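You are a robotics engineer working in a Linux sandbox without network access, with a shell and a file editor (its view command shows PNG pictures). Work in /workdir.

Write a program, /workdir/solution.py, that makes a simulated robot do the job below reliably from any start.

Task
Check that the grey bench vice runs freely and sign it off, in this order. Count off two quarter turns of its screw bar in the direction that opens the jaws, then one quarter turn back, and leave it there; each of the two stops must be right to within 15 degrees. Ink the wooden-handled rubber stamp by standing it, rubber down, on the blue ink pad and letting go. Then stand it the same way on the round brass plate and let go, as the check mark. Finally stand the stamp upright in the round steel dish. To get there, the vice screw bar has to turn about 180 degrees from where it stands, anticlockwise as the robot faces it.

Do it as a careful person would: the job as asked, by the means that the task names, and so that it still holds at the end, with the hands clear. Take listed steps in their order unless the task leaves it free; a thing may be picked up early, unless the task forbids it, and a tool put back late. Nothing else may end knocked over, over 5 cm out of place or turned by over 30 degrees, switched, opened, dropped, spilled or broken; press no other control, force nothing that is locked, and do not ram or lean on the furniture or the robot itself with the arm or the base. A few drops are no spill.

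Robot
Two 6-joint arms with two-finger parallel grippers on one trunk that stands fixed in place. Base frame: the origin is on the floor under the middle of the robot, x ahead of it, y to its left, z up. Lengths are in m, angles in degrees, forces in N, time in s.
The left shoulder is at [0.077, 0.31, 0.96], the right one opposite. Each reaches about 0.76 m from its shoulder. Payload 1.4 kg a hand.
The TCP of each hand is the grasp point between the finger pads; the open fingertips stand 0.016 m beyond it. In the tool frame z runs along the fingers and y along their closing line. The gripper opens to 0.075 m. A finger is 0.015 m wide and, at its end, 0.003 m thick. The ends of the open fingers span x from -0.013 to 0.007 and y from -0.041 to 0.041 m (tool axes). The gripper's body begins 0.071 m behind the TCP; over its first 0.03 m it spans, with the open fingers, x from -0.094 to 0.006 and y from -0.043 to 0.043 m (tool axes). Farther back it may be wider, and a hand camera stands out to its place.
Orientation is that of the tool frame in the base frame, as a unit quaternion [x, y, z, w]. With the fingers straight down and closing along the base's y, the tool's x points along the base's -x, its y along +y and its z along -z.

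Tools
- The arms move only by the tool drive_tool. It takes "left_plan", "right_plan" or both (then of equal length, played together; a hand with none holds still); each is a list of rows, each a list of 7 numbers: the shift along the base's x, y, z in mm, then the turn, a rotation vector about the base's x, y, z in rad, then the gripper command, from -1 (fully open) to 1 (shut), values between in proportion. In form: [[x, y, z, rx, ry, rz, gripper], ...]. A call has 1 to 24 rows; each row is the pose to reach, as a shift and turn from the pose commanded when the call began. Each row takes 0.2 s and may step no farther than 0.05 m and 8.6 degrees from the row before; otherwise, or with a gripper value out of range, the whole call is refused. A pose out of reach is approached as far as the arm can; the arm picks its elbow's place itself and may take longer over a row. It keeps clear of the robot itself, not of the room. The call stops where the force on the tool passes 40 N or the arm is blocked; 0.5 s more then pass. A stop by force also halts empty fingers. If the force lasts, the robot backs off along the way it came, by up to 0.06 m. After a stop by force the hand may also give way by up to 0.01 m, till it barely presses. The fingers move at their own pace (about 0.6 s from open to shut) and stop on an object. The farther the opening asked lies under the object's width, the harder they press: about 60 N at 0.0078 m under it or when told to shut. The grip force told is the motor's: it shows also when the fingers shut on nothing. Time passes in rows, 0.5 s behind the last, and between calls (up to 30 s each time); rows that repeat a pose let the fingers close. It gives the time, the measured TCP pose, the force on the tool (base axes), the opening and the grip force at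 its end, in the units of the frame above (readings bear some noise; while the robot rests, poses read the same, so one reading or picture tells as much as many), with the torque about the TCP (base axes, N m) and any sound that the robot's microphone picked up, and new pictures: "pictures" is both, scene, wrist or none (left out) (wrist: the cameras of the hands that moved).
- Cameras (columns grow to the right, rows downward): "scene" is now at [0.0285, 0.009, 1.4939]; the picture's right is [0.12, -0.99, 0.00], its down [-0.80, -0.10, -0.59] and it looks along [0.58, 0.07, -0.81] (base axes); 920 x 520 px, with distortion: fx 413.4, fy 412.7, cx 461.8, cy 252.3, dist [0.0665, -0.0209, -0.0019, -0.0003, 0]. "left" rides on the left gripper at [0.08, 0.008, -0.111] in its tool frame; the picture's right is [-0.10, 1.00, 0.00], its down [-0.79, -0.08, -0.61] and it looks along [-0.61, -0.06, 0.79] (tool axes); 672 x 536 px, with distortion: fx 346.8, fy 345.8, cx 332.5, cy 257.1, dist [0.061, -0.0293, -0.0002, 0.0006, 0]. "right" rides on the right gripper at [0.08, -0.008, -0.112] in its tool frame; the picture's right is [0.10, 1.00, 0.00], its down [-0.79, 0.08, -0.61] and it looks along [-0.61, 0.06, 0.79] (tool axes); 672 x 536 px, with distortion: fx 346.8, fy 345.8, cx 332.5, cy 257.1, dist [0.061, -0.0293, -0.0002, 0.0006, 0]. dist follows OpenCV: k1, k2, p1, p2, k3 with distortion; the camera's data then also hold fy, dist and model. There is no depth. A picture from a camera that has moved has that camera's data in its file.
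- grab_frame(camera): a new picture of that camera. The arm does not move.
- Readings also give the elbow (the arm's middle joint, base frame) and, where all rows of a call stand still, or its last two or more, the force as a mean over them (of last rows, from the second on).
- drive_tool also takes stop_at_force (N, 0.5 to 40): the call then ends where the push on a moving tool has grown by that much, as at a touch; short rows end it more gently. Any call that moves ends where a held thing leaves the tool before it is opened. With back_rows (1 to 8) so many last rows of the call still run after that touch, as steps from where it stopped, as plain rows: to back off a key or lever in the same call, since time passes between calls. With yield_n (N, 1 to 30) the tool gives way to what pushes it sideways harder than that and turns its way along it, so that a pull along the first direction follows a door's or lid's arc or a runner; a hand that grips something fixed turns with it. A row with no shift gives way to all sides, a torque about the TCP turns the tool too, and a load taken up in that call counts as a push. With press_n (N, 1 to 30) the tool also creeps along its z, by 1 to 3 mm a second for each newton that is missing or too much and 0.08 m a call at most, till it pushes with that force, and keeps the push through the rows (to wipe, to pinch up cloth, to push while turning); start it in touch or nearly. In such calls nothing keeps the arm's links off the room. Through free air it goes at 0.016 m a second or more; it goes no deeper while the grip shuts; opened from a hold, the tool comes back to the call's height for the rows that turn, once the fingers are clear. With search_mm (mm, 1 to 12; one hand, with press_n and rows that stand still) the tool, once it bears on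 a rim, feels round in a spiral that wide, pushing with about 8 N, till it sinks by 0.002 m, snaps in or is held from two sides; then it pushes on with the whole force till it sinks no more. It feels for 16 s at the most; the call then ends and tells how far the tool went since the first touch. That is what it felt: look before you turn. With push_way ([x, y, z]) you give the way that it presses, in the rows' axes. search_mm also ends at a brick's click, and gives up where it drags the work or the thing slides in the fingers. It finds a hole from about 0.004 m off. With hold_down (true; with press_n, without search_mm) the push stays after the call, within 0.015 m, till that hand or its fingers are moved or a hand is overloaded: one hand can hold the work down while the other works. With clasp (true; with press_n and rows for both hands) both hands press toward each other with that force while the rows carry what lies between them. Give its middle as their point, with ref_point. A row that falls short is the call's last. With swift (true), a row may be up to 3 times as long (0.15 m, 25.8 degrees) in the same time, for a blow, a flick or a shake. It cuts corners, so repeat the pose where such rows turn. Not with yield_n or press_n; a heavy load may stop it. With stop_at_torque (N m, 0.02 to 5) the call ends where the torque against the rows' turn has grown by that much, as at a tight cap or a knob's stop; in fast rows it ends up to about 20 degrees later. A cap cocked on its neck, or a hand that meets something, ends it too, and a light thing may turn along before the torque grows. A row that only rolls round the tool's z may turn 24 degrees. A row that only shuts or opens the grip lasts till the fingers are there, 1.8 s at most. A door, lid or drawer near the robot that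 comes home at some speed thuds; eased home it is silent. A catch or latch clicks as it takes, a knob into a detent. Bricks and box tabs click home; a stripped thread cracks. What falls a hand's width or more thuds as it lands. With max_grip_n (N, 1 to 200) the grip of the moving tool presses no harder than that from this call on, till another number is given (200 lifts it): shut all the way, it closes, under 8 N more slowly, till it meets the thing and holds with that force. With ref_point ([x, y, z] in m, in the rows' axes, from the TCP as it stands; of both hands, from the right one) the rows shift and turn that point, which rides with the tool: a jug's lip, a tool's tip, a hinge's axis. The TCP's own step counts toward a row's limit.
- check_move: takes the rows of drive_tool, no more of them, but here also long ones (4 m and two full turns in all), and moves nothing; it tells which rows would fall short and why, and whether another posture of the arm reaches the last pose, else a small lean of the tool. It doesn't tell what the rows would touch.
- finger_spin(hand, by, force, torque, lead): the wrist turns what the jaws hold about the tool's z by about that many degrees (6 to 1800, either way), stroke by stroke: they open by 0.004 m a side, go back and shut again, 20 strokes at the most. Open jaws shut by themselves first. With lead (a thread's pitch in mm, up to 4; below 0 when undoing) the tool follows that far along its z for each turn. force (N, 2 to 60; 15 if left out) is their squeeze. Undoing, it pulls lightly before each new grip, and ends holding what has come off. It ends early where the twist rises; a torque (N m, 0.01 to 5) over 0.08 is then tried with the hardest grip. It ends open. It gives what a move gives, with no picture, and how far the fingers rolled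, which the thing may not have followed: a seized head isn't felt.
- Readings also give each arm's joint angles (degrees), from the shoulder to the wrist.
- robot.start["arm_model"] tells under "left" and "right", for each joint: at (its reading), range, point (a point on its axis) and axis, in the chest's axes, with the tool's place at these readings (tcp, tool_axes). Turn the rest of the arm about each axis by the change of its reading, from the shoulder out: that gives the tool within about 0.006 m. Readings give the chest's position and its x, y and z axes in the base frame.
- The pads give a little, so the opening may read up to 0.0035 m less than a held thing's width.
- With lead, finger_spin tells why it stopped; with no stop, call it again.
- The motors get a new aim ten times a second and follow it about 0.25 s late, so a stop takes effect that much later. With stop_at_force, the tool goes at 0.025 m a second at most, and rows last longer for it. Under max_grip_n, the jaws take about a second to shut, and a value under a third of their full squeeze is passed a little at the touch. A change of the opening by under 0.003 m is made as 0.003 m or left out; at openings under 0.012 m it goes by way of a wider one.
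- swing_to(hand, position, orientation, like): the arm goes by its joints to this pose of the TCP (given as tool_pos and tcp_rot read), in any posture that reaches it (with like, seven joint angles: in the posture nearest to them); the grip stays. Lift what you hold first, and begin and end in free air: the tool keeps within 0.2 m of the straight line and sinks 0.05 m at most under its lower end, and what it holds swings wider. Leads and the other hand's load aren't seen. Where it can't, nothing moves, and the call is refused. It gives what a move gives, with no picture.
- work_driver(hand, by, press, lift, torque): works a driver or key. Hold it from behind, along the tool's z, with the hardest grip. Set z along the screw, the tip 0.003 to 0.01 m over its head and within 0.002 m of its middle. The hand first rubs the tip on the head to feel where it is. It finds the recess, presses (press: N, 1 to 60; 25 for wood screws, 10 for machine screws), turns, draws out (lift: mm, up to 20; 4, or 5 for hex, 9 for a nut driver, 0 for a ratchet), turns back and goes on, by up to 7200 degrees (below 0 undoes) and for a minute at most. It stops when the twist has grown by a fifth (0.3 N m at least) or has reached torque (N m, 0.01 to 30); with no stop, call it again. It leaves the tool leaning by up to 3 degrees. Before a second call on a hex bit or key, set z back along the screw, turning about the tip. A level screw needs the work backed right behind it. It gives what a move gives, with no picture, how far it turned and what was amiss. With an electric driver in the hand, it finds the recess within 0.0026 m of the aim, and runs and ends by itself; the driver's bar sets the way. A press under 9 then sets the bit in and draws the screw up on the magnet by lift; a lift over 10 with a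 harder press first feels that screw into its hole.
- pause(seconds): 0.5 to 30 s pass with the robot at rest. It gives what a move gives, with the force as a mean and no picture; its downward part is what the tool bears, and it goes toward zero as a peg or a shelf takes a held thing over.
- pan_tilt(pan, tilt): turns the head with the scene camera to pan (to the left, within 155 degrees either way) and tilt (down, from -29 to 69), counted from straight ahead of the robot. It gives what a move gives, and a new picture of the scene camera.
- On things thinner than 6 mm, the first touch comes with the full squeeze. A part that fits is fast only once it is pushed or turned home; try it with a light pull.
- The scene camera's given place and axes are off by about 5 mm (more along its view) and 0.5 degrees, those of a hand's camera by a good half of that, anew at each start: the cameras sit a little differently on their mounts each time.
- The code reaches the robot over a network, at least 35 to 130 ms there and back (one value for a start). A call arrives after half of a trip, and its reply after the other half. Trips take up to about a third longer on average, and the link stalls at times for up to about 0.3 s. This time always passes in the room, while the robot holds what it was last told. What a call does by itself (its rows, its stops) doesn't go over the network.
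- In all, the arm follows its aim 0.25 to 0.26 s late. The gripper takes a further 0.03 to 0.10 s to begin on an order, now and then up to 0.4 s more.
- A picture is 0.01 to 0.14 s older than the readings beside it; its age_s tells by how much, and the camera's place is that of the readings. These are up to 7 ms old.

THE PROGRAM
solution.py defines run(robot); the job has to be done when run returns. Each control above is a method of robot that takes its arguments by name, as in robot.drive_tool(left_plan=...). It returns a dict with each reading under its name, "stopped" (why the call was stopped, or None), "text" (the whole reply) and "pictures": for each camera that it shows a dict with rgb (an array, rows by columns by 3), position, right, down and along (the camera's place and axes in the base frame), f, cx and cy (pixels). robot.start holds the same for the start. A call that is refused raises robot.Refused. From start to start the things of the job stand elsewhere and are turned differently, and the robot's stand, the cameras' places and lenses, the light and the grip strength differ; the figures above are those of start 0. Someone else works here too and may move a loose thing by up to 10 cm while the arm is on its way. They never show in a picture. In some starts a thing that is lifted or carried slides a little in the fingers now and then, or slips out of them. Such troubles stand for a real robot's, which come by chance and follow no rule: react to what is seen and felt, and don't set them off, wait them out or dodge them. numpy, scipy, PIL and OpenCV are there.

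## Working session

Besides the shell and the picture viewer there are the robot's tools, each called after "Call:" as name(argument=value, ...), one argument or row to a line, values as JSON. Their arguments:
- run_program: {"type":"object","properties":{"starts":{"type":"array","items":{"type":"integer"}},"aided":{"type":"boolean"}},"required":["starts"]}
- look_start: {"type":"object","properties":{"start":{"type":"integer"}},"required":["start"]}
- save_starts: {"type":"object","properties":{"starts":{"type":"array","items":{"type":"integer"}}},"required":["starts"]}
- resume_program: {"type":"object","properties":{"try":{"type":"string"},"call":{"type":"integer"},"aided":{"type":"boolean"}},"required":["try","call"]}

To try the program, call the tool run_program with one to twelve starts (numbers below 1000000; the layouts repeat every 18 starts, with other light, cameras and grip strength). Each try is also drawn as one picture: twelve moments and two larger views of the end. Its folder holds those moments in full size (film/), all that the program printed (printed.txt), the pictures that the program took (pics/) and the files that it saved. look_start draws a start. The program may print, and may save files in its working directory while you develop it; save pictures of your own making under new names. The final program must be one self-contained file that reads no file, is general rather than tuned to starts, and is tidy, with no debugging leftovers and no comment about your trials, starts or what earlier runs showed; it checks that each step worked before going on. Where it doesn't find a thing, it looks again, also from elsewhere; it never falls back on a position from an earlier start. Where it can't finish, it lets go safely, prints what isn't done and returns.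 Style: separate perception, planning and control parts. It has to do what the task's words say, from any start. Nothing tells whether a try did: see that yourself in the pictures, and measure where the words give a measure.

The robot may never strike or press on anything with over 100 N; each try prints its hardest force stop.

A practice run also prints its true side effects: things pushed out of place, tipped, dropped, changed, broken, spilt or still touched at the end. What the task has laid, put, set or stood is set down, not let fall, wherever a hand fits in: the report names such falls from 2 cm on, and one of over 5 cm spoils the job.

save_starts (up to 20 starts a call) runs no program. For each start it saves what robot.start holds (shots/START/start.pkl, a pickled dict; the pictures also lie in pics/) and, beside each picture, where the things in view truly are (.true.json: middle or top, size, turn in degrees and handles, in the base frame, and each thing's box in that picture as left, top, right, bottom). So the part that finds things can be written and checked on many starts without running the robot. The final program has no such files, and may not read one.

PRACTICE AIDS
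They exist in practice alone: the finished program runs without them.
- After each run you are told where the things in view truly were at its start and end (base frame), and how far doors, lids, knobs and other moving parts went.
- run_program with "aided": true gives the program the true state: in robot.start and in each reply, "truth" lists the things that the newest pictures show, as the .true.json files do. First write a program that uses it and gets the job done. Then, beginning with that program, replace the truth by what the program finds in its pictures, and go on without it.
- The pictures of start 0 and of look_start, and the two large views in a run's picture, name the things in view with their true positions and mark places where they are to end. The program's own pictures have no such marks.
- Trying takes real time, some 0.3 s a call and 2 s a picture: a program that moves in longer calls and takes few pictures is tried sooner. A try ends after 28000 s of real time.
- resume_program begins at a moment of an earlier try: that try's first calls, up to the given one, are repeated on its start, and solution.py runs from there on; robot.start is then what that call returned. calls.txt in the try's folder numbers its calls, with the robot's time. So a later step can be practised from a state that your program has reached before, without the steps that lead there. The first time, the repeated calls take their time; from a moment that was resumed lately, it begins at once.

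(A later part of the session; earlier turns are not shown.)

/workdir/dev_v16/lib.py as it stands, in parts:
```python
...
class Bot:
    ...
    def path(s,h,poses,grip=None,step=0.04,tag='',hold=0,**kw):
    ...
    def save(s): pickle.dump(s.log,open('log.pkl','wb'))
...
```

Call:
run_program(
  starts=[500,501,502,503,504,505,506,507,508,509,510,511],
  aided=false,
)

```text
start 500: the program ran to its end; ended at 314 s after 131 calls; force stops 0; side effects: none; picture: runs/032_start500/film.png
truly, at the start (base frame, m): vice screw bar middle [0.375, 0.26, 0.896], turned to 0.0 degrees (shut 0.0, open 200.0); rubber stamp middle [0.662, -0.05, 0.889], turned -50.0 degrees; ink pad top [0.642, 0.076, 0.864], turned 48.0 degrees; brass blanking plate middle [0.497, -0.078, 0.854], turned 177.0 degrees; steel parts dish middle [0.569, -0.239, 0.871], turned -9.0 degrees; vice jaw middle [0.45, 0.26, 0.92], slid to 0.0 (shut 0.0, open 0.08); pipe stub middle [0.765, -0.29, 0.913], turned -90.0 degrees; pipe stub middle [0.765, -0.33, 0.913], turned -105.0 degrees; pipe stand middle [0.765, -0.35, 0.867], turned -90.0 degrees; pipe stub middle [0.765, -0.37, 0.913], turned -120.0 degrees; pipe stub middle [0.765, -0.41, 0.913], turned -135.0 degrees; stop end middle [0.763, -0.503, 0.873], turned -90.0 degrees; blue test piece middle [0.8, -0.16, 0.921], turned -50.0 degrees; stop end middle [0.766, -0.541, 0.873], turned -50.0 degrees; steel tray middle [0.8, -0.1, 0.862], turned -92.0 degrees
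truly, at the end (base frame, m): vice screw bar middle [0.373, 0.26, 0.896], turned to 92.0 degrees (shut 0.0, open 200.0); rubber stamp middle [0.566, -0.24, 0.903], turned -141.0 degrees; ink pad top [0.642, 0.076, 0.864], turned 48.0 degrees; brass blanking plate middle [0.497, -0.078, 0.854], turned 177.0 degrees; steel parts dish middle [0.569, -0.239, 0.871], turned -9.0 degrees; vice jaw middle [0.448, 0.26, 0.92], slid to 0.0015 (shut 0.0, open 0.08)
truly, parts that move: vice screw bar turns from 0 (shut) to 200 (open) degrees: 0 at the start, 0 to 180.8 on the way, 92 at the end; vice jaw slides from 0 (shut) to 80 (open) mm: 0 at the start, 0 to 3 on the way, 1.5 at the end; kitchen scale tare button slides from 0 (shut) to 2 (open) mm: -0 at the start, -0 to -0 on the way, -0 at the end; outlet valve turns from 0 (shut) to 90 (open) degrees: 0 at the start, 0 to 0 on the way, 0 at the end
The vice is checked and signed off.

start 501: the program ran to its end; ended at 252 s after 101 calls; force stops 0; side effects: none; picture: runs/032_start501/film.png
truly, at the start (base frame, m): vice screw bar middle [0.325, 0.21, 0.896], turned to 0.0 degrees (shut 0.0, open 200.0); rubber stamp middle [0.62, -0.084, 0.889], turned 64.0 degrees; ink pad top [0.539, 0.005, 0.864], turned 87.0 degrees; brass blanking plate middle [0.487, -0.137, 0.854], turned 93.0 degrees; steel parts dish middle [0.52, -0.321, 0.871], turned 135.0 degrees; vice jaw middle [0.4, 0.21, 0.92], slid to 0.0 (shut 0.0, open 0.08); pipe stub middle [0.715, -0.34, 0.913], turned -90.0 degrees; pipe stub middle [0.715, -0.38, 0.913], turned -105.0 degrees; ink pad middle [0.503, 0.007, 0.858], turned 87.0 degrees; pipe stand middle [0.715, -0.4, 0.867], turned -90.0 degrees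; pipe stub middle [0.715, -0.42, 0.913], turned -120.0 degrees; pipe stub middle [0.715, -0.46, 0.913], turned -135.0 degrees; blue test piece middle [0.75, -0.21, 0.921], turned -50.0 degrees; steel tray middle [0.75, -0.15, 0.862], turned -92.0 degrees; red test piece middle [0.75, -0.15, 0.921], turned -70.0 degrees; stop end middle [0.713, -0.553, 0.873], turned -90.0 degrees
truly, at the end (base frame, m): vice screw bar middle [0.323, 0.21, 0.896], turned to 89.7 degrees (shut 0.0, open 200.0); rubber stamp middle [0.523, -0.321, 0.903], turned 72.0 degrees; ink pad top [0.539, 0.005, 0.864], turned 87.0 degrees; brass blanking plate middle [0.487, -0.137, 0.854], turned 93.0 degrees; steel parts dish middle [0.52, -0.321, 0.871], turned 135.0 degrees; vice jaw middle [0.398, 0.21, 0.92], slid to 0.0015 (shut 0.0, open 0.08)
truly, parts that move: vice screw bar turns from 0 (shut) to 200 (open) degrees: 0 at the start, 0 to 178.4 on the way, 89.7 at the end; vice jaw slides from 0 (shut) to 80 (open) mm: 0 at the start, 0 to 3 on the way, 1.5 at the end; kitchen scale tare button slides from 0 (shut) to 2 (open) mm: -0 at the start, -0 to -0 on the way, -0 at the end
The vice is checked and signed off.

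start 502: the program ran to its end; ended at 247 s after 101 calls; force stops 0; side effects: none; picture: runs/032_start502/film.png
truly, at the start (base frame, m): vice screw bar middle [0.325, 0.21, 0.896], turned to 0.0 degrees (shut 0.0, open 200.0); rubber stamp middle [0.583, -0.124, 0.889], turned 77.0 degrees; ink pad top [0.48, 0.025, 0.864], turned -75.0 degrees; brass blanking plate middle [0.46, -0.12, 0.854], turned -90.0 degrees; steel parts dish middle [0.478, -0.273, 0.871], turned 166.0 degrees; vice jaw middle [0.4, 0.21, 0.92], slid to 0.0 (shut 0.0, open 0.08); ink pad middle [0.515, 0.034, 0.858], turned -75.0 degrees; pipe stub middle [0.715, -0.34, 0.913], turned -90.0 degrees; pipe stub middle [0.715, -0.38, 0.913], turned -105.0 degrees; pipe stand middle [0.715, -0.4, 0.867], turned -90.0 degrees; pipe stub middle [0.715, -0.42, 0.913], turned -120.0 degrees; kitchen scale tare button middle [0.704, 0.125, 0.869], slid to -0.0 (shut 0.0, open 0.002); pipe stub middle [0.715, -0.46, 0.913], turned -135.0 degrees
truly, at the end (base frame, m): vice screw bar middle [0.323, 0.21, 0.896], turned to 93.0 degrees (shut 0.0, open 200.0); rubber stamp middle [0.479, -0.272, 0.903], turned 107.0 degrees; ink pad top [0.48, 0.025, 0.864], turned -75.0 degrees; brass blanking plate middle [0.46, -0.12, 0.854], turned -90.0 degrees; steel parts dish middle [0.478, -0.273, 0.871], turned 166.0 degrees; vice jaw middle [0.398, 0.21, 0.92], slid to 0.0015 (shut 0.0, open 0.08)
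truly, parts that move: vice screw bar turns from 0 (shut) to 200 (open) degrees: 0 at the start, 0 to 179.9 on the way, 93 at the end; vice jaw slides from 0 (shut) to 80 (open) mm: 0 at the start, 0 to 3 on the way, 1.5 at the end; kitchen scale tare button slides from 0 (shut) to 2 (open) mm: -0 at the start, -0 to -0 on the way, -0 at the end
The vice is checked and signed off.

start 503: the program ran to its end; ended at 267 s after 109 calls; force stops 0; side effects: none; picture: runs/032_start503/film.png
truly, at the start (base frame, m): vice screw bar middle [0.325, 0.21, 0.896], turned to 0.0 degrees (shut 0.0, open 200.0); rubber stamp middle [0.612, -0.06, 0.889], turned -174.0 degrees; ink pad top [0.431, 0.017, 0.864], turned -64.0 degrees; brass blanking plate middle [0.449, -0.152, 0.854], turned 57.0 degrees; steel parts dish middle [0.576, -0.331, 0.871], turned 92.0 degrees; vice jaw middle [0.4, 0.21, 0.92], slid to 0.0 (shut 0.0, open 0.08); pipe stub middle [0.715, -0.34, 0.913], turned -90.0 degrees; pipe stub middle [0.715, -0.38, 0.913], turned -105.0 degrees; pipe stand middle [0.715, -0.4, 0.867], turned -90.0 degrees; ink pad middle [0.464, 0.033, 0.858], turned -64.0 degrees; pipe stub middle [0.715, -0.42, 0.913], turned -120.0 degrees; pipe stub middle [0.715, -0.46, 0.913], turned -135.0 degrees; blue test piece middle [0.75, -0.21, 0.921], turned -50.0 degrees; steel tray middle [0.75, -0.15, 0.862], turned -92.0 degrees; red test piece middle [0.75, -0.15, 0.921], turned -70.0 degrees; stop end middle [0.713, -0.553, 0.873], turned -90.0 degrees
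truly, at the end (base frame, m): vice screw bar middle [0.323, 0.21, 0.896], turned to 94.6 degrees (shut 0.0, open 200.0); rubber stamp middle [0.579, -0.335, 0.903], turned 108.0 degrees; ink pad top [0.431, 0.017, 0.864], turned -64.0 degrees; brass blanking plate middle [0.449, -0.152, 0.854], turned 57.0 degrees; steel parts dish middle [0.576, -0.331, 0.871], turned 92.0 degrees; vice jaw middle [0.398, 0.21, 0.92], slid to 0.0016 (shut 0.0, open 0.08)
truly, parts that move: vice screw bar turns from 0 (shut) to 200 (open) degrees: 0 at the start, 0 to 182.6 on the way, 94.6 at the end; vice jaw slides from 0 (shut) to 80 (open) mm: 0 at the start, 0 to 3 on the way, 1.6 at the end; kitchen scale tare button slides from 0 (shut) to 2 (open) mm: -0 at the start, -0 to -0 on the way, -0 at the end; crimper power switch turns from 0 (shut) to 60 (open) degrees: 0 at the start, 0 to 0 on the way, 0 at the end
The vice is checked and signed off.

start 504: the program ran to its end; ended at 249 s after 103 calls; force stops 0; side effects: none; picture: runs/032_start504/film.png
truly, at the start (base frame, m): vice screw bar middle [0.375, 0.26, 0.896], turned to 0.0 degrees (shut 0.0, open 200.0); rubber stamp middle [0.65, -0.152, 0.889], turned 17.0 degrees; ink pad top [0.553, 0.05, 0.864], turned -89.0 degrees; brass blanking plate middle [0.532, -0.162, 0.854], turned -84.0 degrees; steel parts dish middle [0.573, -0.347, 0.871], turned 150.0 degrees; vice jaw middle [0.45, 0.26, 0.92], slid to 0.0 (shut 0.0, open 0.08); pipe stub middle [0.765, -0.29, 0.913], turned -90.0 degrees; pipe stub middle [0.765, -0.33, 0.913], turned -105.0 degrees; pipe stand middle [0.765, -0.35, 0.867], turned -90.0 degrees; pipe stub middle [0.765, -0.37, 0.913], turned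 -120.0 degrees; pipe stub middle [0.765, -0.41, 0.913], turned -135.0 degrees; ink pad middle [0.589, 0.051, 0.858], turned -89.0 degrees; stop end middle [0.763, -0.503, 0.873], turned -90.0 degrees; blue test piece middle [0.8, -0.16, 0.921], turned -50.0 degrees; stop end middle [0.766, -0.541, 0.873], turned -50.0 degrees
truly, at the end (base frame, m): vice screw bar middle [0.373, 0.26, 0.896], turned to 92.5 degrees (shut 0.0, open 200.0); rubber stamp middle [0.573, -0.347, 0.903], turned 64.0 degrees; ink pad top [0.553, 0.05, 0.864], turned -89.0 degrees; brass blanking plate middle [0.532, -0.162, 0.854], turned -84.0 degrees; steel parts dish middle [0.573, -0.347, 0.871], turned 150.0 degrees; vice jaw middle [0.448, 0.26, 0.92], slid to 0.0015 (shut 0.0, open 0.08)
truly, parts that move: vice screw bar turns from 0 (shut) to 200 (open) degrees: 0 at the start, 0 to 181.7 on the way, 92.5 at the end; vice jaw slides from 0 (shut) to 80 (open) mm: 0 at the start, 0 to 3 on the way, 1.5 at the end; kitchen scale tare button slides from 0 (shut) to 2 (open) mm: -0 at the start, -0 to -0 on the way, -0 at the end
The vice is checked and signed off.

start 505: the program ran to its end; ended at 246 s after 101 calls; force stops 0; side effects: none; picture: runs/032_start505/film.png
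truly, at the start (base frame, m): vice screw bar middle [0.325, 0.16, 0.896], turned to 0.0 degrees (shut 0.0, open 200.0); rubber stamp middle [0.621, -0.193, 0.889], turned 84.0 degrees; ink pad top [0.547, 0.006, 0.864], turned 110.0 degrees; brass blanking plate middle [0.48, -0.168, 0.854], turned -161.0 degrees; steel parts dish middle [0.471, -0.353, 0.871], turned 65.0 degrees; vice jaw middle [0.4, 0.16, 0.92], slid to 0.0 (shut 0.0, open 0.08); ink pad middle [0.513, -0.007, 0.858], turned 110.0 degrees; kitchen scale tare button middle [0.704, 0.075, 0.869], slid to -0.0 (shut 0.0, open 0.002); pipe stub middle [0.715, -0.39, 0.913], turned -90.0 degrees; kitchen scale middle [0.79, 0.13, 0.859], turned -90.0 degrees; pipe stub middle [0.715, -0.43, 0.913], turned -105.0 degrees; pipe stand middle [0.715, -0.45, 0.867], turned -90.0 degrees; pipe stub middle [0.715, -0.47, 0.913], turned -120.0 degrees; blue test piece middle [0.75, -0.26, 0.921], turned -50.0 degrees
truly, at the end (base frame, m): vice screw bar middle [0.323, 0.16, 0.896], turned to 90.8 degrees (shut 0.0, open 200.0); rubber stamp middle [0.475, -0.354, 0.903], turned 115.0 degrees; ink pad top [0.547, 0.006, 0.864], turned 110.0 degrees; brass blanking plate middle [0.48, -0.168, 0.854], turned -161.0 degrees; steel parts dish middle [0.471, -0.353, 0.871], turned 65.0 degrees; vice jaw middle [0.398, 0.16, 0.92], slid to 0.0015 (shut 0.0, open 0.08)
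truly, parts that move: vice screw bar turns from 0 (shut) to 200 (open) degrees: 0 at the start, 0 to 181.1 on the way, 90.8 at the end; vice jaw slides from 0 (shut) to 80 (open) mm: 0 at the start, 0 to 3 on the way, 1.5 at the end; kitchen scale tare button slides from 0 (shut) to 2 (open) mm: -0 at the start, -0 to -0 on the way, -0 at the end
The vice is checked and signed off.

start 506: the program ran to its end; ended at 302 s after 123 calls; force stops 0; side effects: none; picture: runs/032_start506/film.png
truly, at the start (base frame, m): vice screw bar middle [0.375, 0.21, 0.896], turned to -0.0 degrees (shut 0.0, open 200.0); rubber stamp middle [0.654, -0.11, 0.889], turned 178.0 degrees; ink pad top [0.524, 0.037, 0.864], turned -63.0 degrees; brass blanking plate middle [0.482, -0.108, 0.854], turned 167.0 degrees; steel parts dish middle [0.591, -0.286, 0.871], turned 77.0 degrees; vice jaw middle [0.45, 0.21, 0.92], slid to -0.0 (shut 0.0, open 0.08); pipe stub middle [0.765, -0.34, 0.913], turned -90.0 degrees; pipe stub middle [0.765, -0.38, 0.913], turned -105.0 degrees; ink pad middle [0.556, 0.054, 0.858], turned -63.0 degrees; pipe stand middle [0.765, -0.4, 0.867], turned -90.0 degrees; pipe stub middle [0.765, -0.42, 0.913], turned -120.0 degrees; pipe stub middle [0.765, -0.46, 0.913], turned -135.0 degrees; blue test piece middle [0.8, -0.21, 0.921], turned -50.0 degrees; steel tray middle [0.8, -0.15, 0.862], turned -92.0 degrees; red test piece middle [0.8, -0.15, 0.921], turned -70.0 degrees; stop end middle [0.763, -0.553, 0.873], turned -90.0 degrees
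truly, at the end (base frame, m): vice screw bar middle [0.373, 0.21, 0.896], turned to 91.7 degrees (shut 0.0, open 200.0); rubber stamp middle [0.589, -0.286, 0.903], turned 98.0 degrees; ink pad top [0.524, 0.037, 0.864], turned -63.0 degrees; brass blanking plate middle [0.482, -0.108, 0.854], turned 167.0 degrees; steel parts dish middle [0.591, -0.286, 0.871], turned 77.0 degrees; vice jaw middle [0.448, 0.21, 0.92], slid to 0.0015 (shut 0.0, open 0.08)
truly, parts that move: vice screw bar turns from 0 (shut) to 200 (open) degrees: -0 at the start, -0 to 181.5 on the way, 91.7 at the end; vice jaw slides from 0 (shut) to 80 (open) mm: -0 at the start, -0 to 3 on the way, 1.5 at the end; kitchen scale tare button slides from 0 (shut) to 2 (open) mm: -0 at the start, -0 to -0 on the way, -0 at the end; crimper power switch turns from 0 (shut) to 60 (open) degrees: 0 at the start, 0 to 0 on the way, 0 at the end
The vice is checked and signed off.

start 507: the program ran to its end; ended at 244 s after 99 calls; force stops 0; side effects: none; picture: runs/032_start507/film.png
truly, at the start (base frame, m): vice screw bar middle [0.325, 0.16, 0.896], turned to 0.0 degrees (shut 0.0, open 200.0); rubber stamp middle [0.608, -0.16, 0.889], turned -152.0 degrees; ink pad top [0.485, 0.011, 0.864], turned -81.0 degrees; brass blanking plate middle [0.486, -0.157, 0.854], turned -117.0 degrees; steel parts dish middle [0.489, -0.361, 0.871], turned 110.0 degrees; vice jaw middle [0.4, 0.16, 0.92], slid to 0.0 (shut 0.0, open 0.08); ink pad middle [0.521, 0.017, 0.858], turned -81.0 degrees; kitchen scale tare button middle [0.704, 0.075, 0.869], slid to -0.0 (shut 0.0, open 0.002); pipe stub middle [0.715, -0.39, 0.913], turned -90.0 degrees; kitchen scale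 middle [0.79, 0.13, 0.859], turned -90.0 degrees; pipe stub middle [0.715, -0.43, 0.913], turned -105.0 degrees; pipe stand middle [0.715, -0.45, 0.867], turned -90.0 degrees; pipe stub middle [0.715, -0.47, 0.913], turned -120.0 degrees; blue test piece middle [0.75, -0.26, 0.921], turned -50.0 degrees
truly, at the end (base frame, m): vice screw bar middle [0.323, 0.16, 0.896], turned to 91.0 degrees (shut 0.0, open 200.0); rubber stamp middle [0.489, -0.361, 0.903], turned -127.0 degrees; ink pad top [0.485, 0.011, 0.864], turned -81.0 degrees; brass blanking plate middle [0.486, -0.157, 0.854], turned -117.0 degrees; steel parts dish middle [0.489, -0.361, 0.871], turned 110.0 degrees; vice jaw middle [0.398, 0.16, 0.92], slid to 0.0015 (shut 0.0, open 0.08)
truly, parts that move: vice screw bar turns from 0 (shut) to 200 (open) degrees: 0 at the start, 0 to 177.2 on the way, 91 at the end; vice jaw slides from 0 (shut) to 80 (open) mm: 0 at the start, 0 to 3 on the way, 1.5 at the end; kitchen scale tare button slides from 0 (shut) to 2 (open) mm: -0 at the start, -0 to -0 on the way, -0 at the end
The vice is checked and signed off.

start 508: the program ran to its end; ended at 249 s after 99 calls; force stops 0; side effects: none; picture: runs/032_start508/film.png
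truly, at the start (base frame, m): vice screw bar middle [0.375, 0.21, 0.896], turned to 0.0 degrees (shut 0.0, open 200.0); rubber stamp middle [0.656, -0.2, 0.889], turned -32.0 degrees; ink pad top [0.536, -0.006, 0.864], turned -47.0 degrees; brass blanking plate middle [0.532, -0.138, 0.854], turned -91.0 degrees; steel parts dish middle [0.612, -0.404, 0.871], turned -167.0 degrees; vice jaw middle [0.45, 0.21, 0.92], slid to 0.0 (shut 0.0, open 0.08); ink pad middle [0.563, 0.019, 0.858], turned -47.0 degrees; pipe stub middle [0.765, -0.34, 0.913], turned -90.0 degrees; pipe stub middle [0.765, -0.38, 0.913], turned -105.0 degrees; pipe stand middle [0.765, -0.4, 0.867], turned -90.0 degrees; pipe stub middle [0.765, -0.42, 0.913], turned -120.0 degrees; pipe stub middle [0.765, -0.46, 0.913], turned -135.0 degrees; blue test piece middle [0.8, -0.21, 0.921], turned -50.0 degrees; steel tray middle [0.8, -0.15, 0.862], turned -92.0 degrees; red test piece middle [0.8, -0.15, 0.921], turned -70.0 degrees; stop end middle [0.763, -0.553, 0.873], turned -90.0 degrees
truly, at the end (base frame, m): vice screw bar middle [0.373, 0.21, 0.896], turned to 91.4 degrees (shut 0.0, open 200.0); rubber stamp middle [0.613, -0.404, 0.903], turned -69.0 degrees; ink pad top [0.536, -0.006, 0.864], turned -47.0 degrees; brass blanking plate middle [0.532, -0.138, 0.854], turned -91.0 degrees; steel parts dish middle [0.612, -0.404, 0.871], turned -167.0 degrees; vice jaw middle [0.448, 0.21, 0.92], slid to 0.0015 (shut 0.0, open 0.08)
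truly, parts that move: vice screw bar turns from 0 (shut) to 200 (open) degrees: 0 at the start, 0 to 178.9 on the way, 91.4 at the end; vice jaw slides from 0 (shut) to 80 (open) mm: 0 at the start, 0 to 3 on the way, 1.5 at the end; kitchen scale tare button slides from 0 (shut) to 2 (open) mm: -0 at the start, -0 to -0 on the way, -0 at the end; crimper power switch turns from 0 (shut) to 60 (open) degrees: 0 at the start, 0 to 0 on the way, 0 at the end
The vice is checked and signed off.

start 509: the program ran to its end; ended at 322 s after 128 calls; force stops 0; side effects: none; picture: runs/032_start509/film.png
truly, at the start (base frame, m): vice screw bar middle [0.425, 0.31, 0.896], turned to 0.0 degrees (shut 0.0, open 200.0); rubber stamp middle [0.699, -0.118, 0.889], turned 160.0 degrees; ink pad top [0.662, 0.1, 0.864], turned -2.0 degrees; brass blanking plate middle [0.575, -0.025, 0.854], turned 81.0 degrees; steel parts dish middle [0.544, -0.272, 0.871], turned -90.0 degrees; vice jaw middle [0.5, 0.31, 0.92], slid to 0.0 (shut 0.0, open 0.08); pipe stand middle [0.815, -0.3, 0.867], turned -90.0 degrees; pipe stub middle [0.815, -0.28, 0.913], turned -105.0 degrees; pipe stub middle [0.815, -0.32, 0.913], turned -120.0 degrees; pipe stub middle [0.815, -0.24, 0.913], turned -90.0 degrees; pipe stub middle [0.815, -0.36, 0.913], turned -135.0 degrees; stop end middle [0.813, -0.453, 0.873], turned -90.0 degrees
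truly, at the end (base frame, m): vice screw bar middle [0.423, 0.31, 0.896], turned to 91.8 degrees (shut 0.0, open 200.0); rubber stamp middle [0.548, -0.27, 0.903], turned 163.0 degrees; ink pad top [0.662, 0.1, 0.864], turned -2.0 degrees; brass blanking plate middle [0.575, -0.025, 0.854], turned 81.0 degrees; steel parts dish middle [0.544, -0.272, 0.871], turned -90.0 degrees; vice jaw middle [0.498, 0.31, 0.92], slid to 0.0015 (shut 0.0, open 0.08)
truly, parts that move: vice screw bar turns from 0 (shut) to 200 (open) degrees: 0 at the start, 0 to 182.8 on the way, 91.8 at the end; vice jaw slides from 0 (shut) to 80 (open) mm: 0 at the start, 0 to 3 on the way, 1.5 at the end; kitchen scale tare button slides from 0 (shut) to 2 (open) mm: -0 at the start, -0 to -0 on the way, -0 at the end
The vice is checked and signed off.

start 510: the program ran to its end; ended at 261 s after 105 calls; force stops 0; side effects: none; picture: runs/032_start510/film.png
truly, at the start (base frame, m): vice screw bar middle [0.375, 0.21, 0.896], turned to 0.0 degrees (shut 0.0, open 200.0); rubber stamp middle [0.671, -0.166, 0.889], turned 61.0 degrees; ink pad top [0.521, 0.02, 0.864], turned -89.0 degrees; brass blanking plate middle [0.556, -0.125, 0.854], turned 0.0 degrees; steel parts dish middle [0.624, -0.394, 0.871], turned -151.0 degrees; vice jaw middle [0.45, 0.21, 0.92], slid to 0.0 (shut 0.0, open 0.08); ink pad middle [0.557, 0.021, 0.858], turned -89.0 degrees; pipe stub middle [0.765, -0.34, 0.913], turned -90.0 degrees; pipe stub middle [0.765, -0.38, 0.913], turned -105.0 degrees; pipe stand middle [0.765, -0.4, 0.867], turned -90.0 degrees; pipe stub middle [0.765, -0.42, 0.913], turned -120.0 degrees; pipe stub middle [0.765, -0.46, 0.913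], turned -135.0 degrees; blue test piece middle [0.8, -0.21, 0.921], turned -50.0 degrees; steel tray middle [0.8, -0.15, 0.862], turned -92.0 degrees; red test piece middle [0.8, -0.15, 0.921], turned -70.0 degrees; stop end middle [0.763, -0.553, 0.873], turned -90.0 degrees
truly, at the end (base frame, m): vice screw bar middle [0.373, 0.21, 0.896], turned to 90.4 degrees (shut 0.0, open 200.0); rubber stamp middle [0.624, -0.394, 0.903], turned 90.0 degrees; ink pad top [0.521, 0.02, 0.864], turned -89.0 degrees; brass blanking plate middle [0.556, -0.125, 0.854], turned 0.0 degrees; steel parts dish middle [0.624, -0.394, 0.871], turned -151.0 degrees; vice jaw middle [0.448, 0.21, 0.92], slid to 0.0015 (shut 0.0, open 0.08)
truly, parts that move: vice screw bar turns from 0 (shut) to 200 (open) degrees: 0 at the start, 0 to 179 on the way, 90.4 at the end; vice jaw slides from 0 (shut) to 80 (open) mm: 0 at the start, 0 to 3 on the way, 1.5 at the end; kitchen scale tare button slides from 0 (shut) to 2 (open) mm: -0 at the start, -0 to -0 on the way, -0 at the end; crimper power switch turns from 0 (shut) to 60 (open) degrees: 0 at the start, 0 to 0 on the way, 0 at the end
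The vice is checked and signed off.

start 511: the program ran to its end; ended at 265 s after 107 calls; force stops 0; side effects: none; picture: runs/032_start511/film.png
truly, at the start (base frame, m): vice screw bar middle [0.325, 0.21, 0.896], turned to 0.0 degrees (shut 0.0, open 200.0); rubber stamp middle [0.619, -0.079, 0.889], turned 149.0 degrees; ink pad top [0.431, 0.001, 0.864], turned -94.0 degrees; brass blanking plate middle [0.5, -0.141, 0.854], turned -16.0 degrees; steel parts dish middle [0.528, -0.32, 0.871], turned 39.0 degrees; vice jaw middle [0.4, 0.21, 0.92], slid to 0.0 (shut 0.0, open 0.08); ink pad middle [0.467, -0.002, 0.858], turned -94.0 degrees; pipe stub middle [0.715, -0.34, 0.913], turned -90.0 degrees; pipe stub middle [0.715, -0.38, 0.913], turned -105.0 degrees; pipe stand middle [0.715, -0.4, 0.867], turned -90.0 degrees; pipe stub middle [0.715, -0.42, 0.913], turned -120.0 degrees; pipe stub middle [0.715, -0.46, 0.913], turned -135.0 degrees; blue test piece middle [0.75, -0.21, 0.921], turned -50.0 degrees; steel tray middle [0.75, -0.15, 0.862], turned -92.0 degrees; red test piece middle [0.75, -0.15, 0.921], turned -70.0 degrees; stop end middle [0.713, -0.553, 0.873], turned -90.0 degrees
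truly, at the end (base frame, m): vice screw bar middle [0.323, 0.21, 0.896], turned to 94.7 degrees (shut 0.0, open 200.0); rubber stamp middle [0.531, -0.319, 0.903], turned 92.0 degrees; ink pad top [0.431, 0.001, 0.864], turned -94.0 degrees; brass blanking plate middle [0.5, -0.141, 0.854], turned -16.0 degrees; steel parts dish middle [0.528, -0.32, 0.871], turned 39.0 degrees; vice jaw middle [0.398, 0.21, 0.92], slid to 0.0016 (shut 0.0, open 0.08)
truly, parts that move: vice screw bar turns from 0 (shut) to 200 (open) degrees: 0 at the start, 0 to 180.6 on the way, 94.7 at the end; vice jaw slides from 0 (shut) to 80 (open) mm: 0 at the start, 0 to 3 on the way, 1.6 at the end; kitchen scale tare button slides from 0 (shut) to 2 (open) mm: -0 at the start, -0 to -0 on the way, -0 at the end
The vice is checked and signed off.
```

View /workdir/runs/032_start509/film.png

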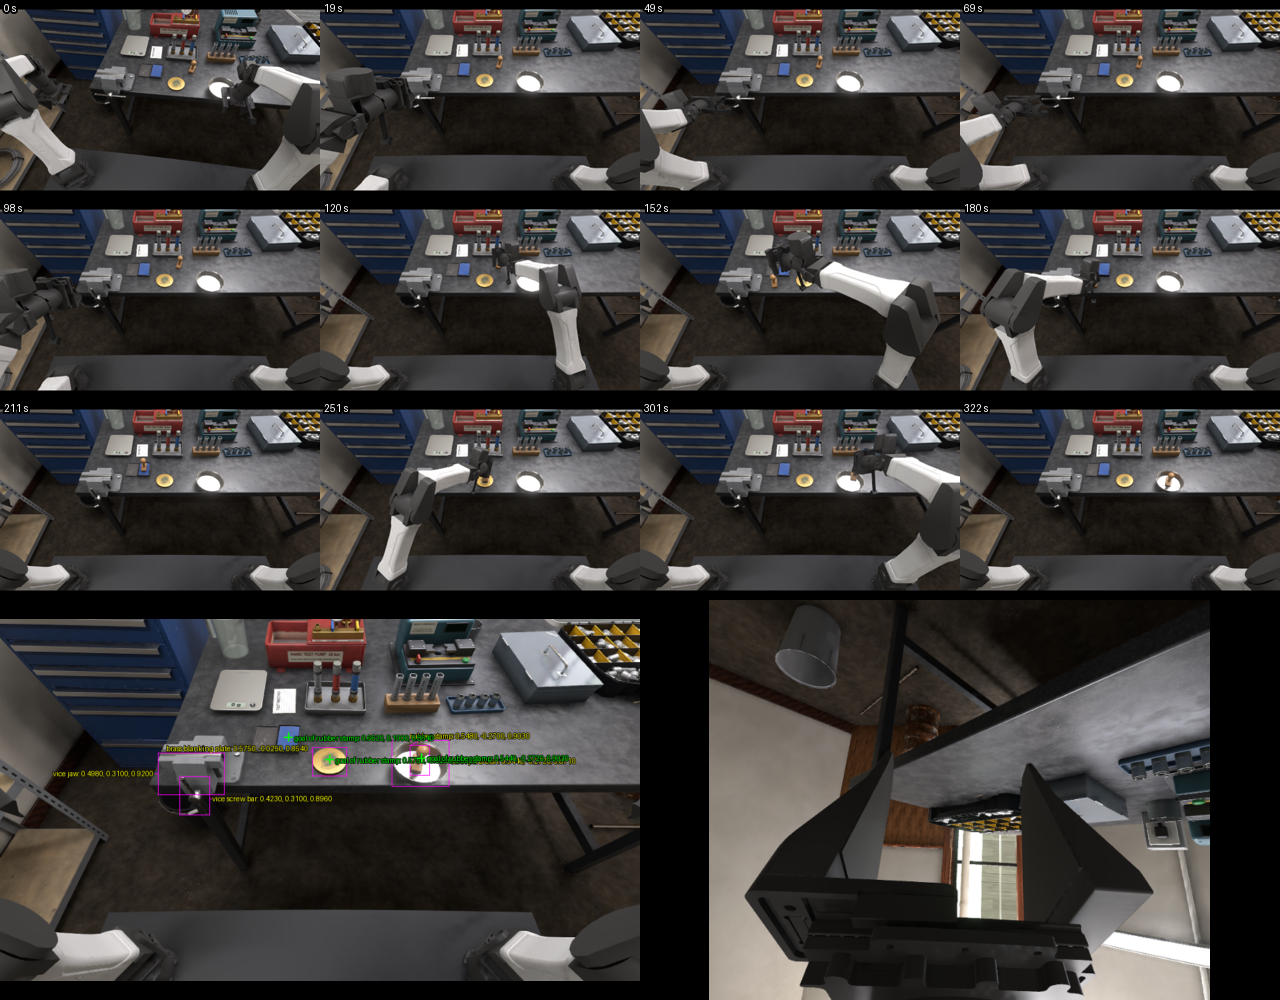

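```bash
cd /workdir && cp solution.py solution_v32.py && mkdir -p dev_v32 && cp dev/[a-e]_*.py dev_v32/ && ls runs/032_start509 runs/032_start509/pics | head -80; cat dev/x_drop.py; cat dev/rep.py; cat dev/look.py
```

```text
runs/032_start509:
calls.txt
film
film.png
pics
printed.txt
solution.py

runs/032_start509/pics:
000_left.json
000_left.png
000_right.json
000_right.png
000_scene.json
000_scene.png
006_scene.json
006_scene.png
010_left.json
010_left.png
026_left.json
026_left.png
043_left.json
043_left.png
047_scene.json
047_scene.png
052_right.json
052_right.png
056_right.json
056_right.png
064_right.json
064_right.png
067_right.json
067_right.png
077_scene.json
077_scene.png
081_left.json
081_left.png
084_left.json
084_left.png
091_left.json
091_left.png
094_left.json
094_left.png
102_scene.json
102_scene.png
103_scene.json
103_scene.png
106_left.json
106_left.png
110_left.json
110_left.png
117_left.json
117_left.png
120_left.json
120_left.png
130_scene.json
130_scene.png
131_scene.json
131_scene.png
134_right.json
134_right.png
137_right.json
137_right.png
143_right.json
143_right.png
148_right.json
148_right.png
157_scene.json
157_scene.png

# harness: no vice work; the fingers open once per step, at a random moment of the carry
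def real_run(robot):
    job = Job(robot); rng = np.random.default_rng(int(robot.start['pictures']['scene']['rgb'].sum()))
    for arm in job.arms.values():
        arm.follow([arm.aim.shifted(0.10 * UP)]); arm.travel(park_pose(arm.model))
    job.survey(survey_vice, 'vice')
    state = {'left': 0}
    real = Carry.bring
    def bring(c, foot, within, **how):
        state['left'] -= 1
        if state['left'] == 0:
            goal = Pose(foot - c.axes @ c.held.p, c.axes); share = rng.uniform(0.2, 0.9)
            c.arm.follow([c.arm.aim.toward(goal, share)], 0.02)
            note(f'  DROP at foot height {1000 * (c.stamp.p[2] - c.bias[2] - BENCH_Z):.0f} lean {c.stamp.lean:.0f}')
            c.arm.set_fingers(0.05); c.arm.set_fingers(0.0) if False else None
            c.arm.opening = 0.05
        return real(c, foot, within, **how)
    Carry.bring = bring
    for name in ('pad', 'plate', 'dish'):
        state['left'] = int(rng.integers(1, 3))
        try: job.stand_stamp(name)
        except Trouble as t: print('STOPPED', name, t); return
    print('done')
# compact report of runs (needs truth)
import sys,glob,pickle,re,os
exec(open('/workdir/dev/env.py').read())
for d in sorted(sum((glob.glob(f'/workdir/runs/{a}*') for a in sys.argv[1:]),[])):
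    log=pickle.load(open(d+'/log.pkl','rb')); F=pickle.load(open(d+'/finds.pkl','rb')); out=os.path.basename(d)[4:]+':'; last=None; T={}; held=[]
    for n,t,r in log:
        if not r.get('truth') or not r['pictures']: continue
        T.update(truths(r['truth']))
        if n=='pan_tilt' and 'stand_stamp' in t and 'stamp' in T:
            s=T['stamp']
            if last is not None and np.linalg.norm(s.p-last)>.003:
                k=min(('pad','plate','dish'),key=lambda k:np.linalg.norm(T[k].p-s.p) if k in T else 9); l=T[k].inverse()@s
                out+=f" {k}({1000*l.p[0]:.0f},{1000*l.p[1]:.0f}"+(f",{wrap(l.yaw,180):.0f}°)" if k=='pad' else ')') if np.linalg.norm(l.p)<.06 else ' bench'
                if T['tilt']>2: out+=f"TILT{T['tilt']}"
            last=s.p
        if 'set_down' in t and 'stamp' in T: held.append(T['tilt'])
    sc={}
    for f in F: sc.setdefault((f[1],f[0]),[]).append(f[6])
    lo={k:min([max(v) for (kk,i),v in sc.items() if kk==k],default=0) for k in('vice','stamp','pad','plate','dish')}
    tr=open(d+'/trace.txt').read()
    print(out,'| tilt',max(held,default=0),'| least',' '.join(f'{k[:2]}{v:.2f}' for k,v in lo.items()),'|',' '.join(m for m in re.findall(r'miss(\[[^\]]*\])',tr) if max(map(abs,eval(m)))>4),'| stops',tr.count('STOP'))
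# usage: look.py run:index[:zoomed] ...   draws the fits logged for these calls
exec(open('/workdir/dev/env.py').read())
SH=dict(stamp=STAMP[:1],pad=PAD,plate=PLATE,dish=DISH,vice=VICE); ims=[]; cache={}
args=[a for a in sys.argv[1:] if ':' in a]; scale=float(next((a for a in sys.argv[1:] if ':' not in a),0.62))
for a in args:
    run,idx=a.split(':')
    if run not in cache: cache[run]=(load(run),pickle.load(open(f'/workdir/runs/{run}/finds.pkl','rb')))
    log,F=cache[run]
    for i in map(int,idx.split(',')):
        for c,p in log[i][2]['pictures'].items():
            v=View(p); last={}
            for f in F:
                if f[0]==i: last[f[1]]=(SH.get(f[1],STAMP[:1]),Pose(f[4],f[5]),(0,255,0))
            ims.append((f'{run} #{i}',draw(v,p,last.values())))
sheet(ims,min(len(ims),3 if scale<.7 else 2),scale)
```

```bash
cd /workdir && cat > dev/steps.py <<'EOF'
# contact sheet: the head pictures of unaided runs, cropped round the work area (one row per run)
import sys,glob,json,os,numpy as np,cv2
from PIL import Image
rows=[]
for d in sorted(sum((glob.glob(f'/workdir/runs/{a}*') for a in sys.argv[1:]),[])):
    fs=sorted(glob.glob(d+'/pics/*_scene.png'))[2:]
    keep=[];last=-9
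    for f in fs:
        n=int(os.path.basename(f)[:3])
        if n-last>2: keep.append(f)
        last=n
    ims=[]
    for f in keep[-3:]:
        im=np.array(Image.open(f).convert('RGB'))[120:300,330:720]
        cv2.putText(im,os.path.basename(d)[9:]+' #'+os.path.basename(f)[:3],(2,14),0,0.5,(0,255,0),1)
        ims.append(im)
    rows.append(np.hstack(ims))
for k in range(0,len(rows),6):
    Image.fromarray(np.vstack(rows[k:k+6])).save(f'/workdir/pics/steps{k//6}.png')
EOF
python3 dev/steps.py 032; ls pics/steps*
```

```text
pics/steps0.png
pics/steps1.png
```

View /workdir/pics/steps0.png

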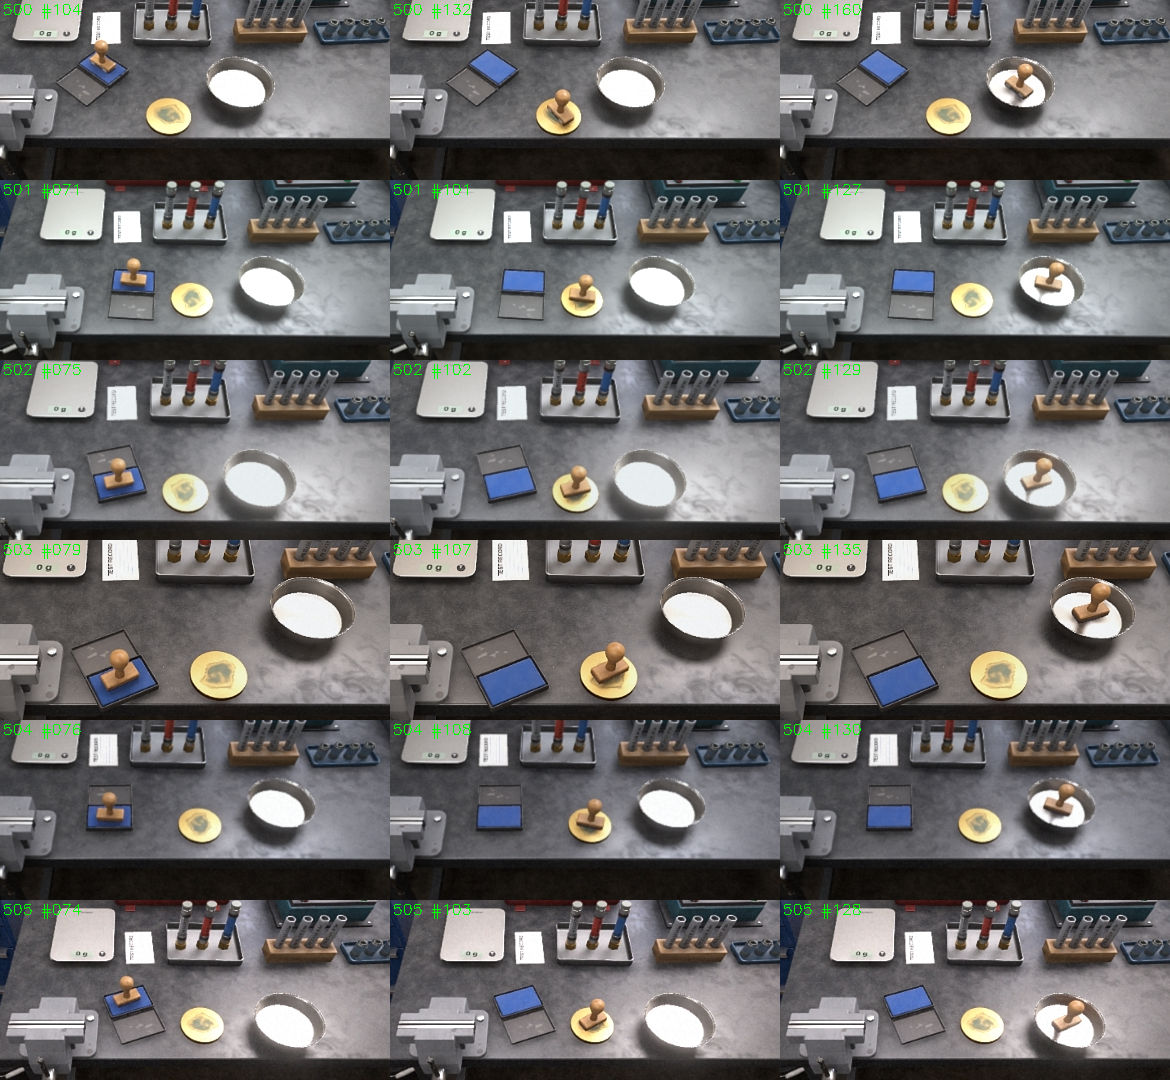

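View /workdir/pics/steps1.png

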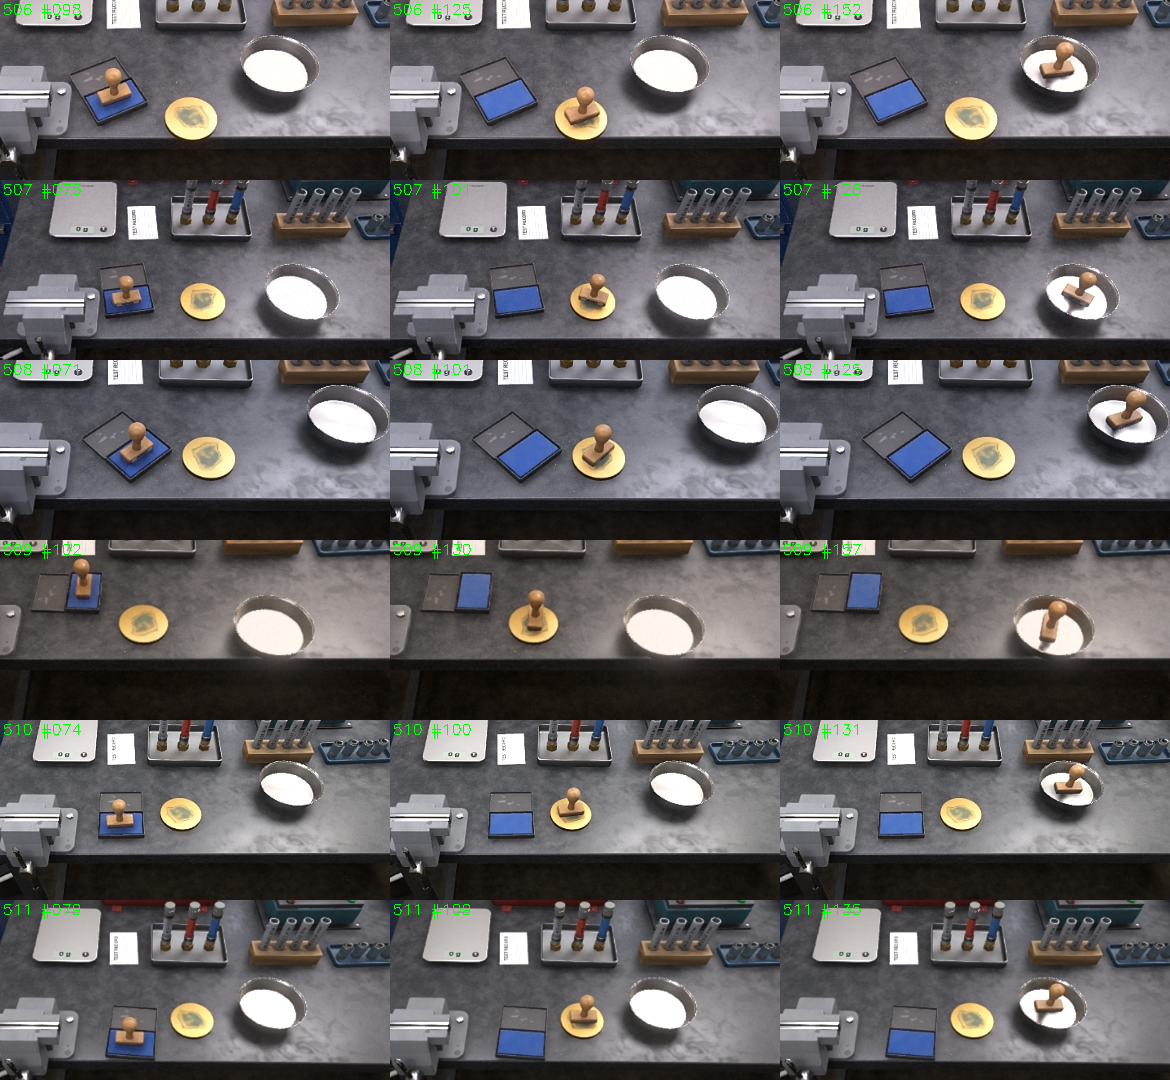

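```bash
cd /workdir && cat dev/env.py dev/rec.py; ls runs | wc -l; ls runs | cut -c1-3 | uniq -c | tr '\n' ' '; ls runs/*/finds.pkl | wc -l
```

```text
import sys,time; sys.path.insert(0,'/workdir/dev')
for f in('a_head','b_see','c_plan'): exec(open(f'/workdir/dev/{f}.py').read())
from data import *
from show import *
np.set_printoptions(precision=4,suppress=True,linewidth=170)
def truths(T):
    g=lambda n,k='centre':next((t for t in T if t['name']==n and k in t),None); o={}
    t=g('vice screw bar')
    if t: o['vice']=Pose(np.array(t['handles'][0])); o['angle']=t['now']
    t=g('rubber stamp')
    if t:
        up=unit(np.array(t['handles'][0])-t['centre']) if t['tilt']>8 else UP
        o['stamp']=standing(*(np.array(t['centre'])-0.039*up),t['yaw']); o['tilt']=t['tilt']
    t=g('ink pad','top')
    if t: o['pad']=standing(*t['top'],t['yaw'])
    t=g('brass blanking plate')
    if t: o['plate']=standing(*t['centre'][:2],PLATE_Z)
    t=g('steel parts dish')
    if t: o['dish']=standing(*t['centre'][:2],DISH_FLOOR_Z)
    return o
def heads(part=None):
    for k,(n,p,P) in enumerate(pickle.load(open('/workdir/dev/heads.pkl','rb'))):
        if part is None or k%2==int(part): yield n,{**p,'rgb':cv2.imdecode(p['rgb'],1)},{k:Pose(*q) for k,q in P.items()}
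def mask(v,parts,grow=0):
    m=np.zeros(v.valid.shape,np.uint8)
    for part in parts:
        s=v.project(part); cv2.fillConvexPoly(m,cv2.convexHull(np.round(np.column_stack([s.real,s.imag])).astype(np.int32)),1)
    k=np.ones((2*abs(grow)+1,)*2,np.uint8)
    return (cv2.dilate(m,k) if grow>0 else cv2.erode(m,k))>0


import pickle, sys, time
np.set_printoptions(precision=1, suppress=True, linewidth=170)
TRACE = []; EXTRA = False
def note(*a): TRACE.append(' '.join(str(x) for x in a))
def stack():
    f, names = sys._getframe(2), []
    while f:
        if f.f_code.co_name not in ('follow', 'call', 'run', 'real_run', '<lambda>', '<module>', 'wrapped') and f.f_globals is globals(): names.append(f.f_code.co_name)
        f = f.f_back
    return '.'.join(names[::-1][-3:])
class Recorder:
    def __init__(s, robot): s._r = robot; s.start = robot.start; s.Refused = robot.Refused; s.log = [('start', 'start', robot.start)]
    def __getattr__(s, n):
        f = getattr(s._r, n)
        def call(**k):
            tag = stack()
            if EXTRA and (tag.endswith('lead') or k.get('max_grip_n') == 20): k['pictures'] = 'wrist'
            rep = f(**k); s.log.append((n, tag, rep))
            if rep['stopped']: note('  STOP', len(s.log) - 1, tag, rep['stopped'][:110])
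            for l in rep['text'].split('\n'):
                if 'reach' in l or 'sound' in l or 'heard' in l: note('  NOTE', len(s.log) - 1, tag, l[:150])
            if rep.get('pictures'):
                T = {t['name']: t for t in (rep.get('truth') or [])}; b = T.get('vice screw bar'); t = T.get('rubber stamp')
                note(f"#{len(s.log) - 1} t{rep.get('time_s')} {tag}", f"TRUE bar {b['now']}" if b and 'vice' in tag + 'vice' * ('turn' in tag or 'approach' in tag) else f"TRUE {t['centre']} yaw {t['yaw']} tilt {t['tilt']} z {t['foot_top_z'][0]}" if t else '')
            return rep
        return call
    def save(s):
        out = []
        for n, t, r in s.log:
            r = dict(r); r['pictures'] = {c: {**{k: v for k, v in p.items() if k != 'rgb'}, 'png': cv2.imencode('.png', p['rgb'])[1]} for c, p in (r.get('pictures') or {}).items()}
            out.append((n, t, r))
        pickle.dump(out, open('log.pkl', 'wb')); open('trace.txt', 'w').write('\n'.join(TRACE) + '\n')
        pickle.dump(CALLS, open('finds.pkl', 'wb'))
CALLS = []
def kind(shapes): return {id(STAMP[0]): 'stamp', id(PAD[0]): 'pad', id(PLATE[0]): 'plate', id(DISH[0]): 'dish', id(VICE[0]): 'vice'}.get(id(shapes[0]), '?')
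def spy(name, report, owner=None):
    real = getattr(owner, name) if owner else globals()[name]
    def wrapped(*a, **k):
        out = real(*a, **k); report(out, *a, **k); return out
    setattr(owner, name, wrapped) if owner else globals().__setitem__(name, wrapped)
def _near(m, view, shapes, e, spread, *a):
    CALLS.append((len(REC.log) - 1, kind(shapes), e.p, e.R, m.pose.p, m.pose.R, m.score, spread))
    if kind(shapes) != 'vice': TRACE[-1] += f" | {kind(shapes)} {m.score:.2f} d{(1000 * (m.pose.p - e.p)).round().astype(int).tolist()} r{np.degrees(turn_of(m.pose.R @ e.R.T)).round().astype(int).tolist()}".replace(', ', ',')
def add(s): TRACE[-1] += ' | ' + s
spy('find_near', _near)
spy('find_on_bench', lambda m, v, s, *a: add(f"{kind(s)} {m.score:.2f} {m.pose.p[0]:.3f},{m.pose.p[1]:.3f}" + (f" y{m.pose.yaw:.0f}" if kind(s) in ('pad', 'stamp') else '')))
spy('bar_angle', lambda o, v, p, e, w: add(f"angle {e:.0f}>{o[0]:.1f} lead {o[1]:.2f}"))
spy('plan_transfer', lambda T, *a: note(f"  plan {T.hand} tilt {np.degrees(np.arccos(-T.axes[2, 2])):.0f} head {np.degrees(np.arctan2(T.axes[1, 2], T.axes[0, 2])):.0f} to {T.goal.p[0]:.3f},{T.goal.p[1]:.3f} yaw {T.goal.yaw:.0f} final {T.final}"))
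spy('sight', lambda o, c: add(f"felt{(1000 * (c.felt.p - c.vice.p)).round().astype(int)}"), Crank)
def _lead(o, c, slopes):
    b = c.felt.inverse().carry(c.arm.pose.carry(BALL_IN_HAND)); add(f"lead {slopes[-1]:.0f}:{c.angle:.0f} r{1000 * np.hypot(b[1], b[2]):.0f} x{1000 * b[0]:.0f} g{1000 * c.arm.gap:.1f}")
spy('lead', _lead, Crank)
spy('set_fingers', lambda o, a, opening, **k: opening == 0 and add(f"gap {1000 * a.gap:.1f}"), Arm)
def _reach(o, a, pose, within, *x, **k):
    e = 1000 * (a.pose.p - pose.p)
    if np.linalg.norm(e) > 1000 * within: add(f"miss{e.round().astype(int).tolist()}".replace(', ', ','))
spy('reach', _reach, Arm)
def _aim(o, a, *x, **k): REC.log[-1][2]['aim'] = a.aim.p.round(4).tolist()
spy('follow', _aim, Arm)
real_run = run
def run(robot):
    global REC
    REC = Recorder(robot)
    try: real_run(REC)
    finally: REC.save()
133
      1 002       1 003       1 004       2 005       6 006       1 007       2 008       4 009       2 010       2 011       1 012       2 013       8 014      12 015       8 016      12 017      12 021       5 022       5 023       8 024       1 025       1 026       1 027       1 028       8 029       6 030       8 031      12 032 104
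```

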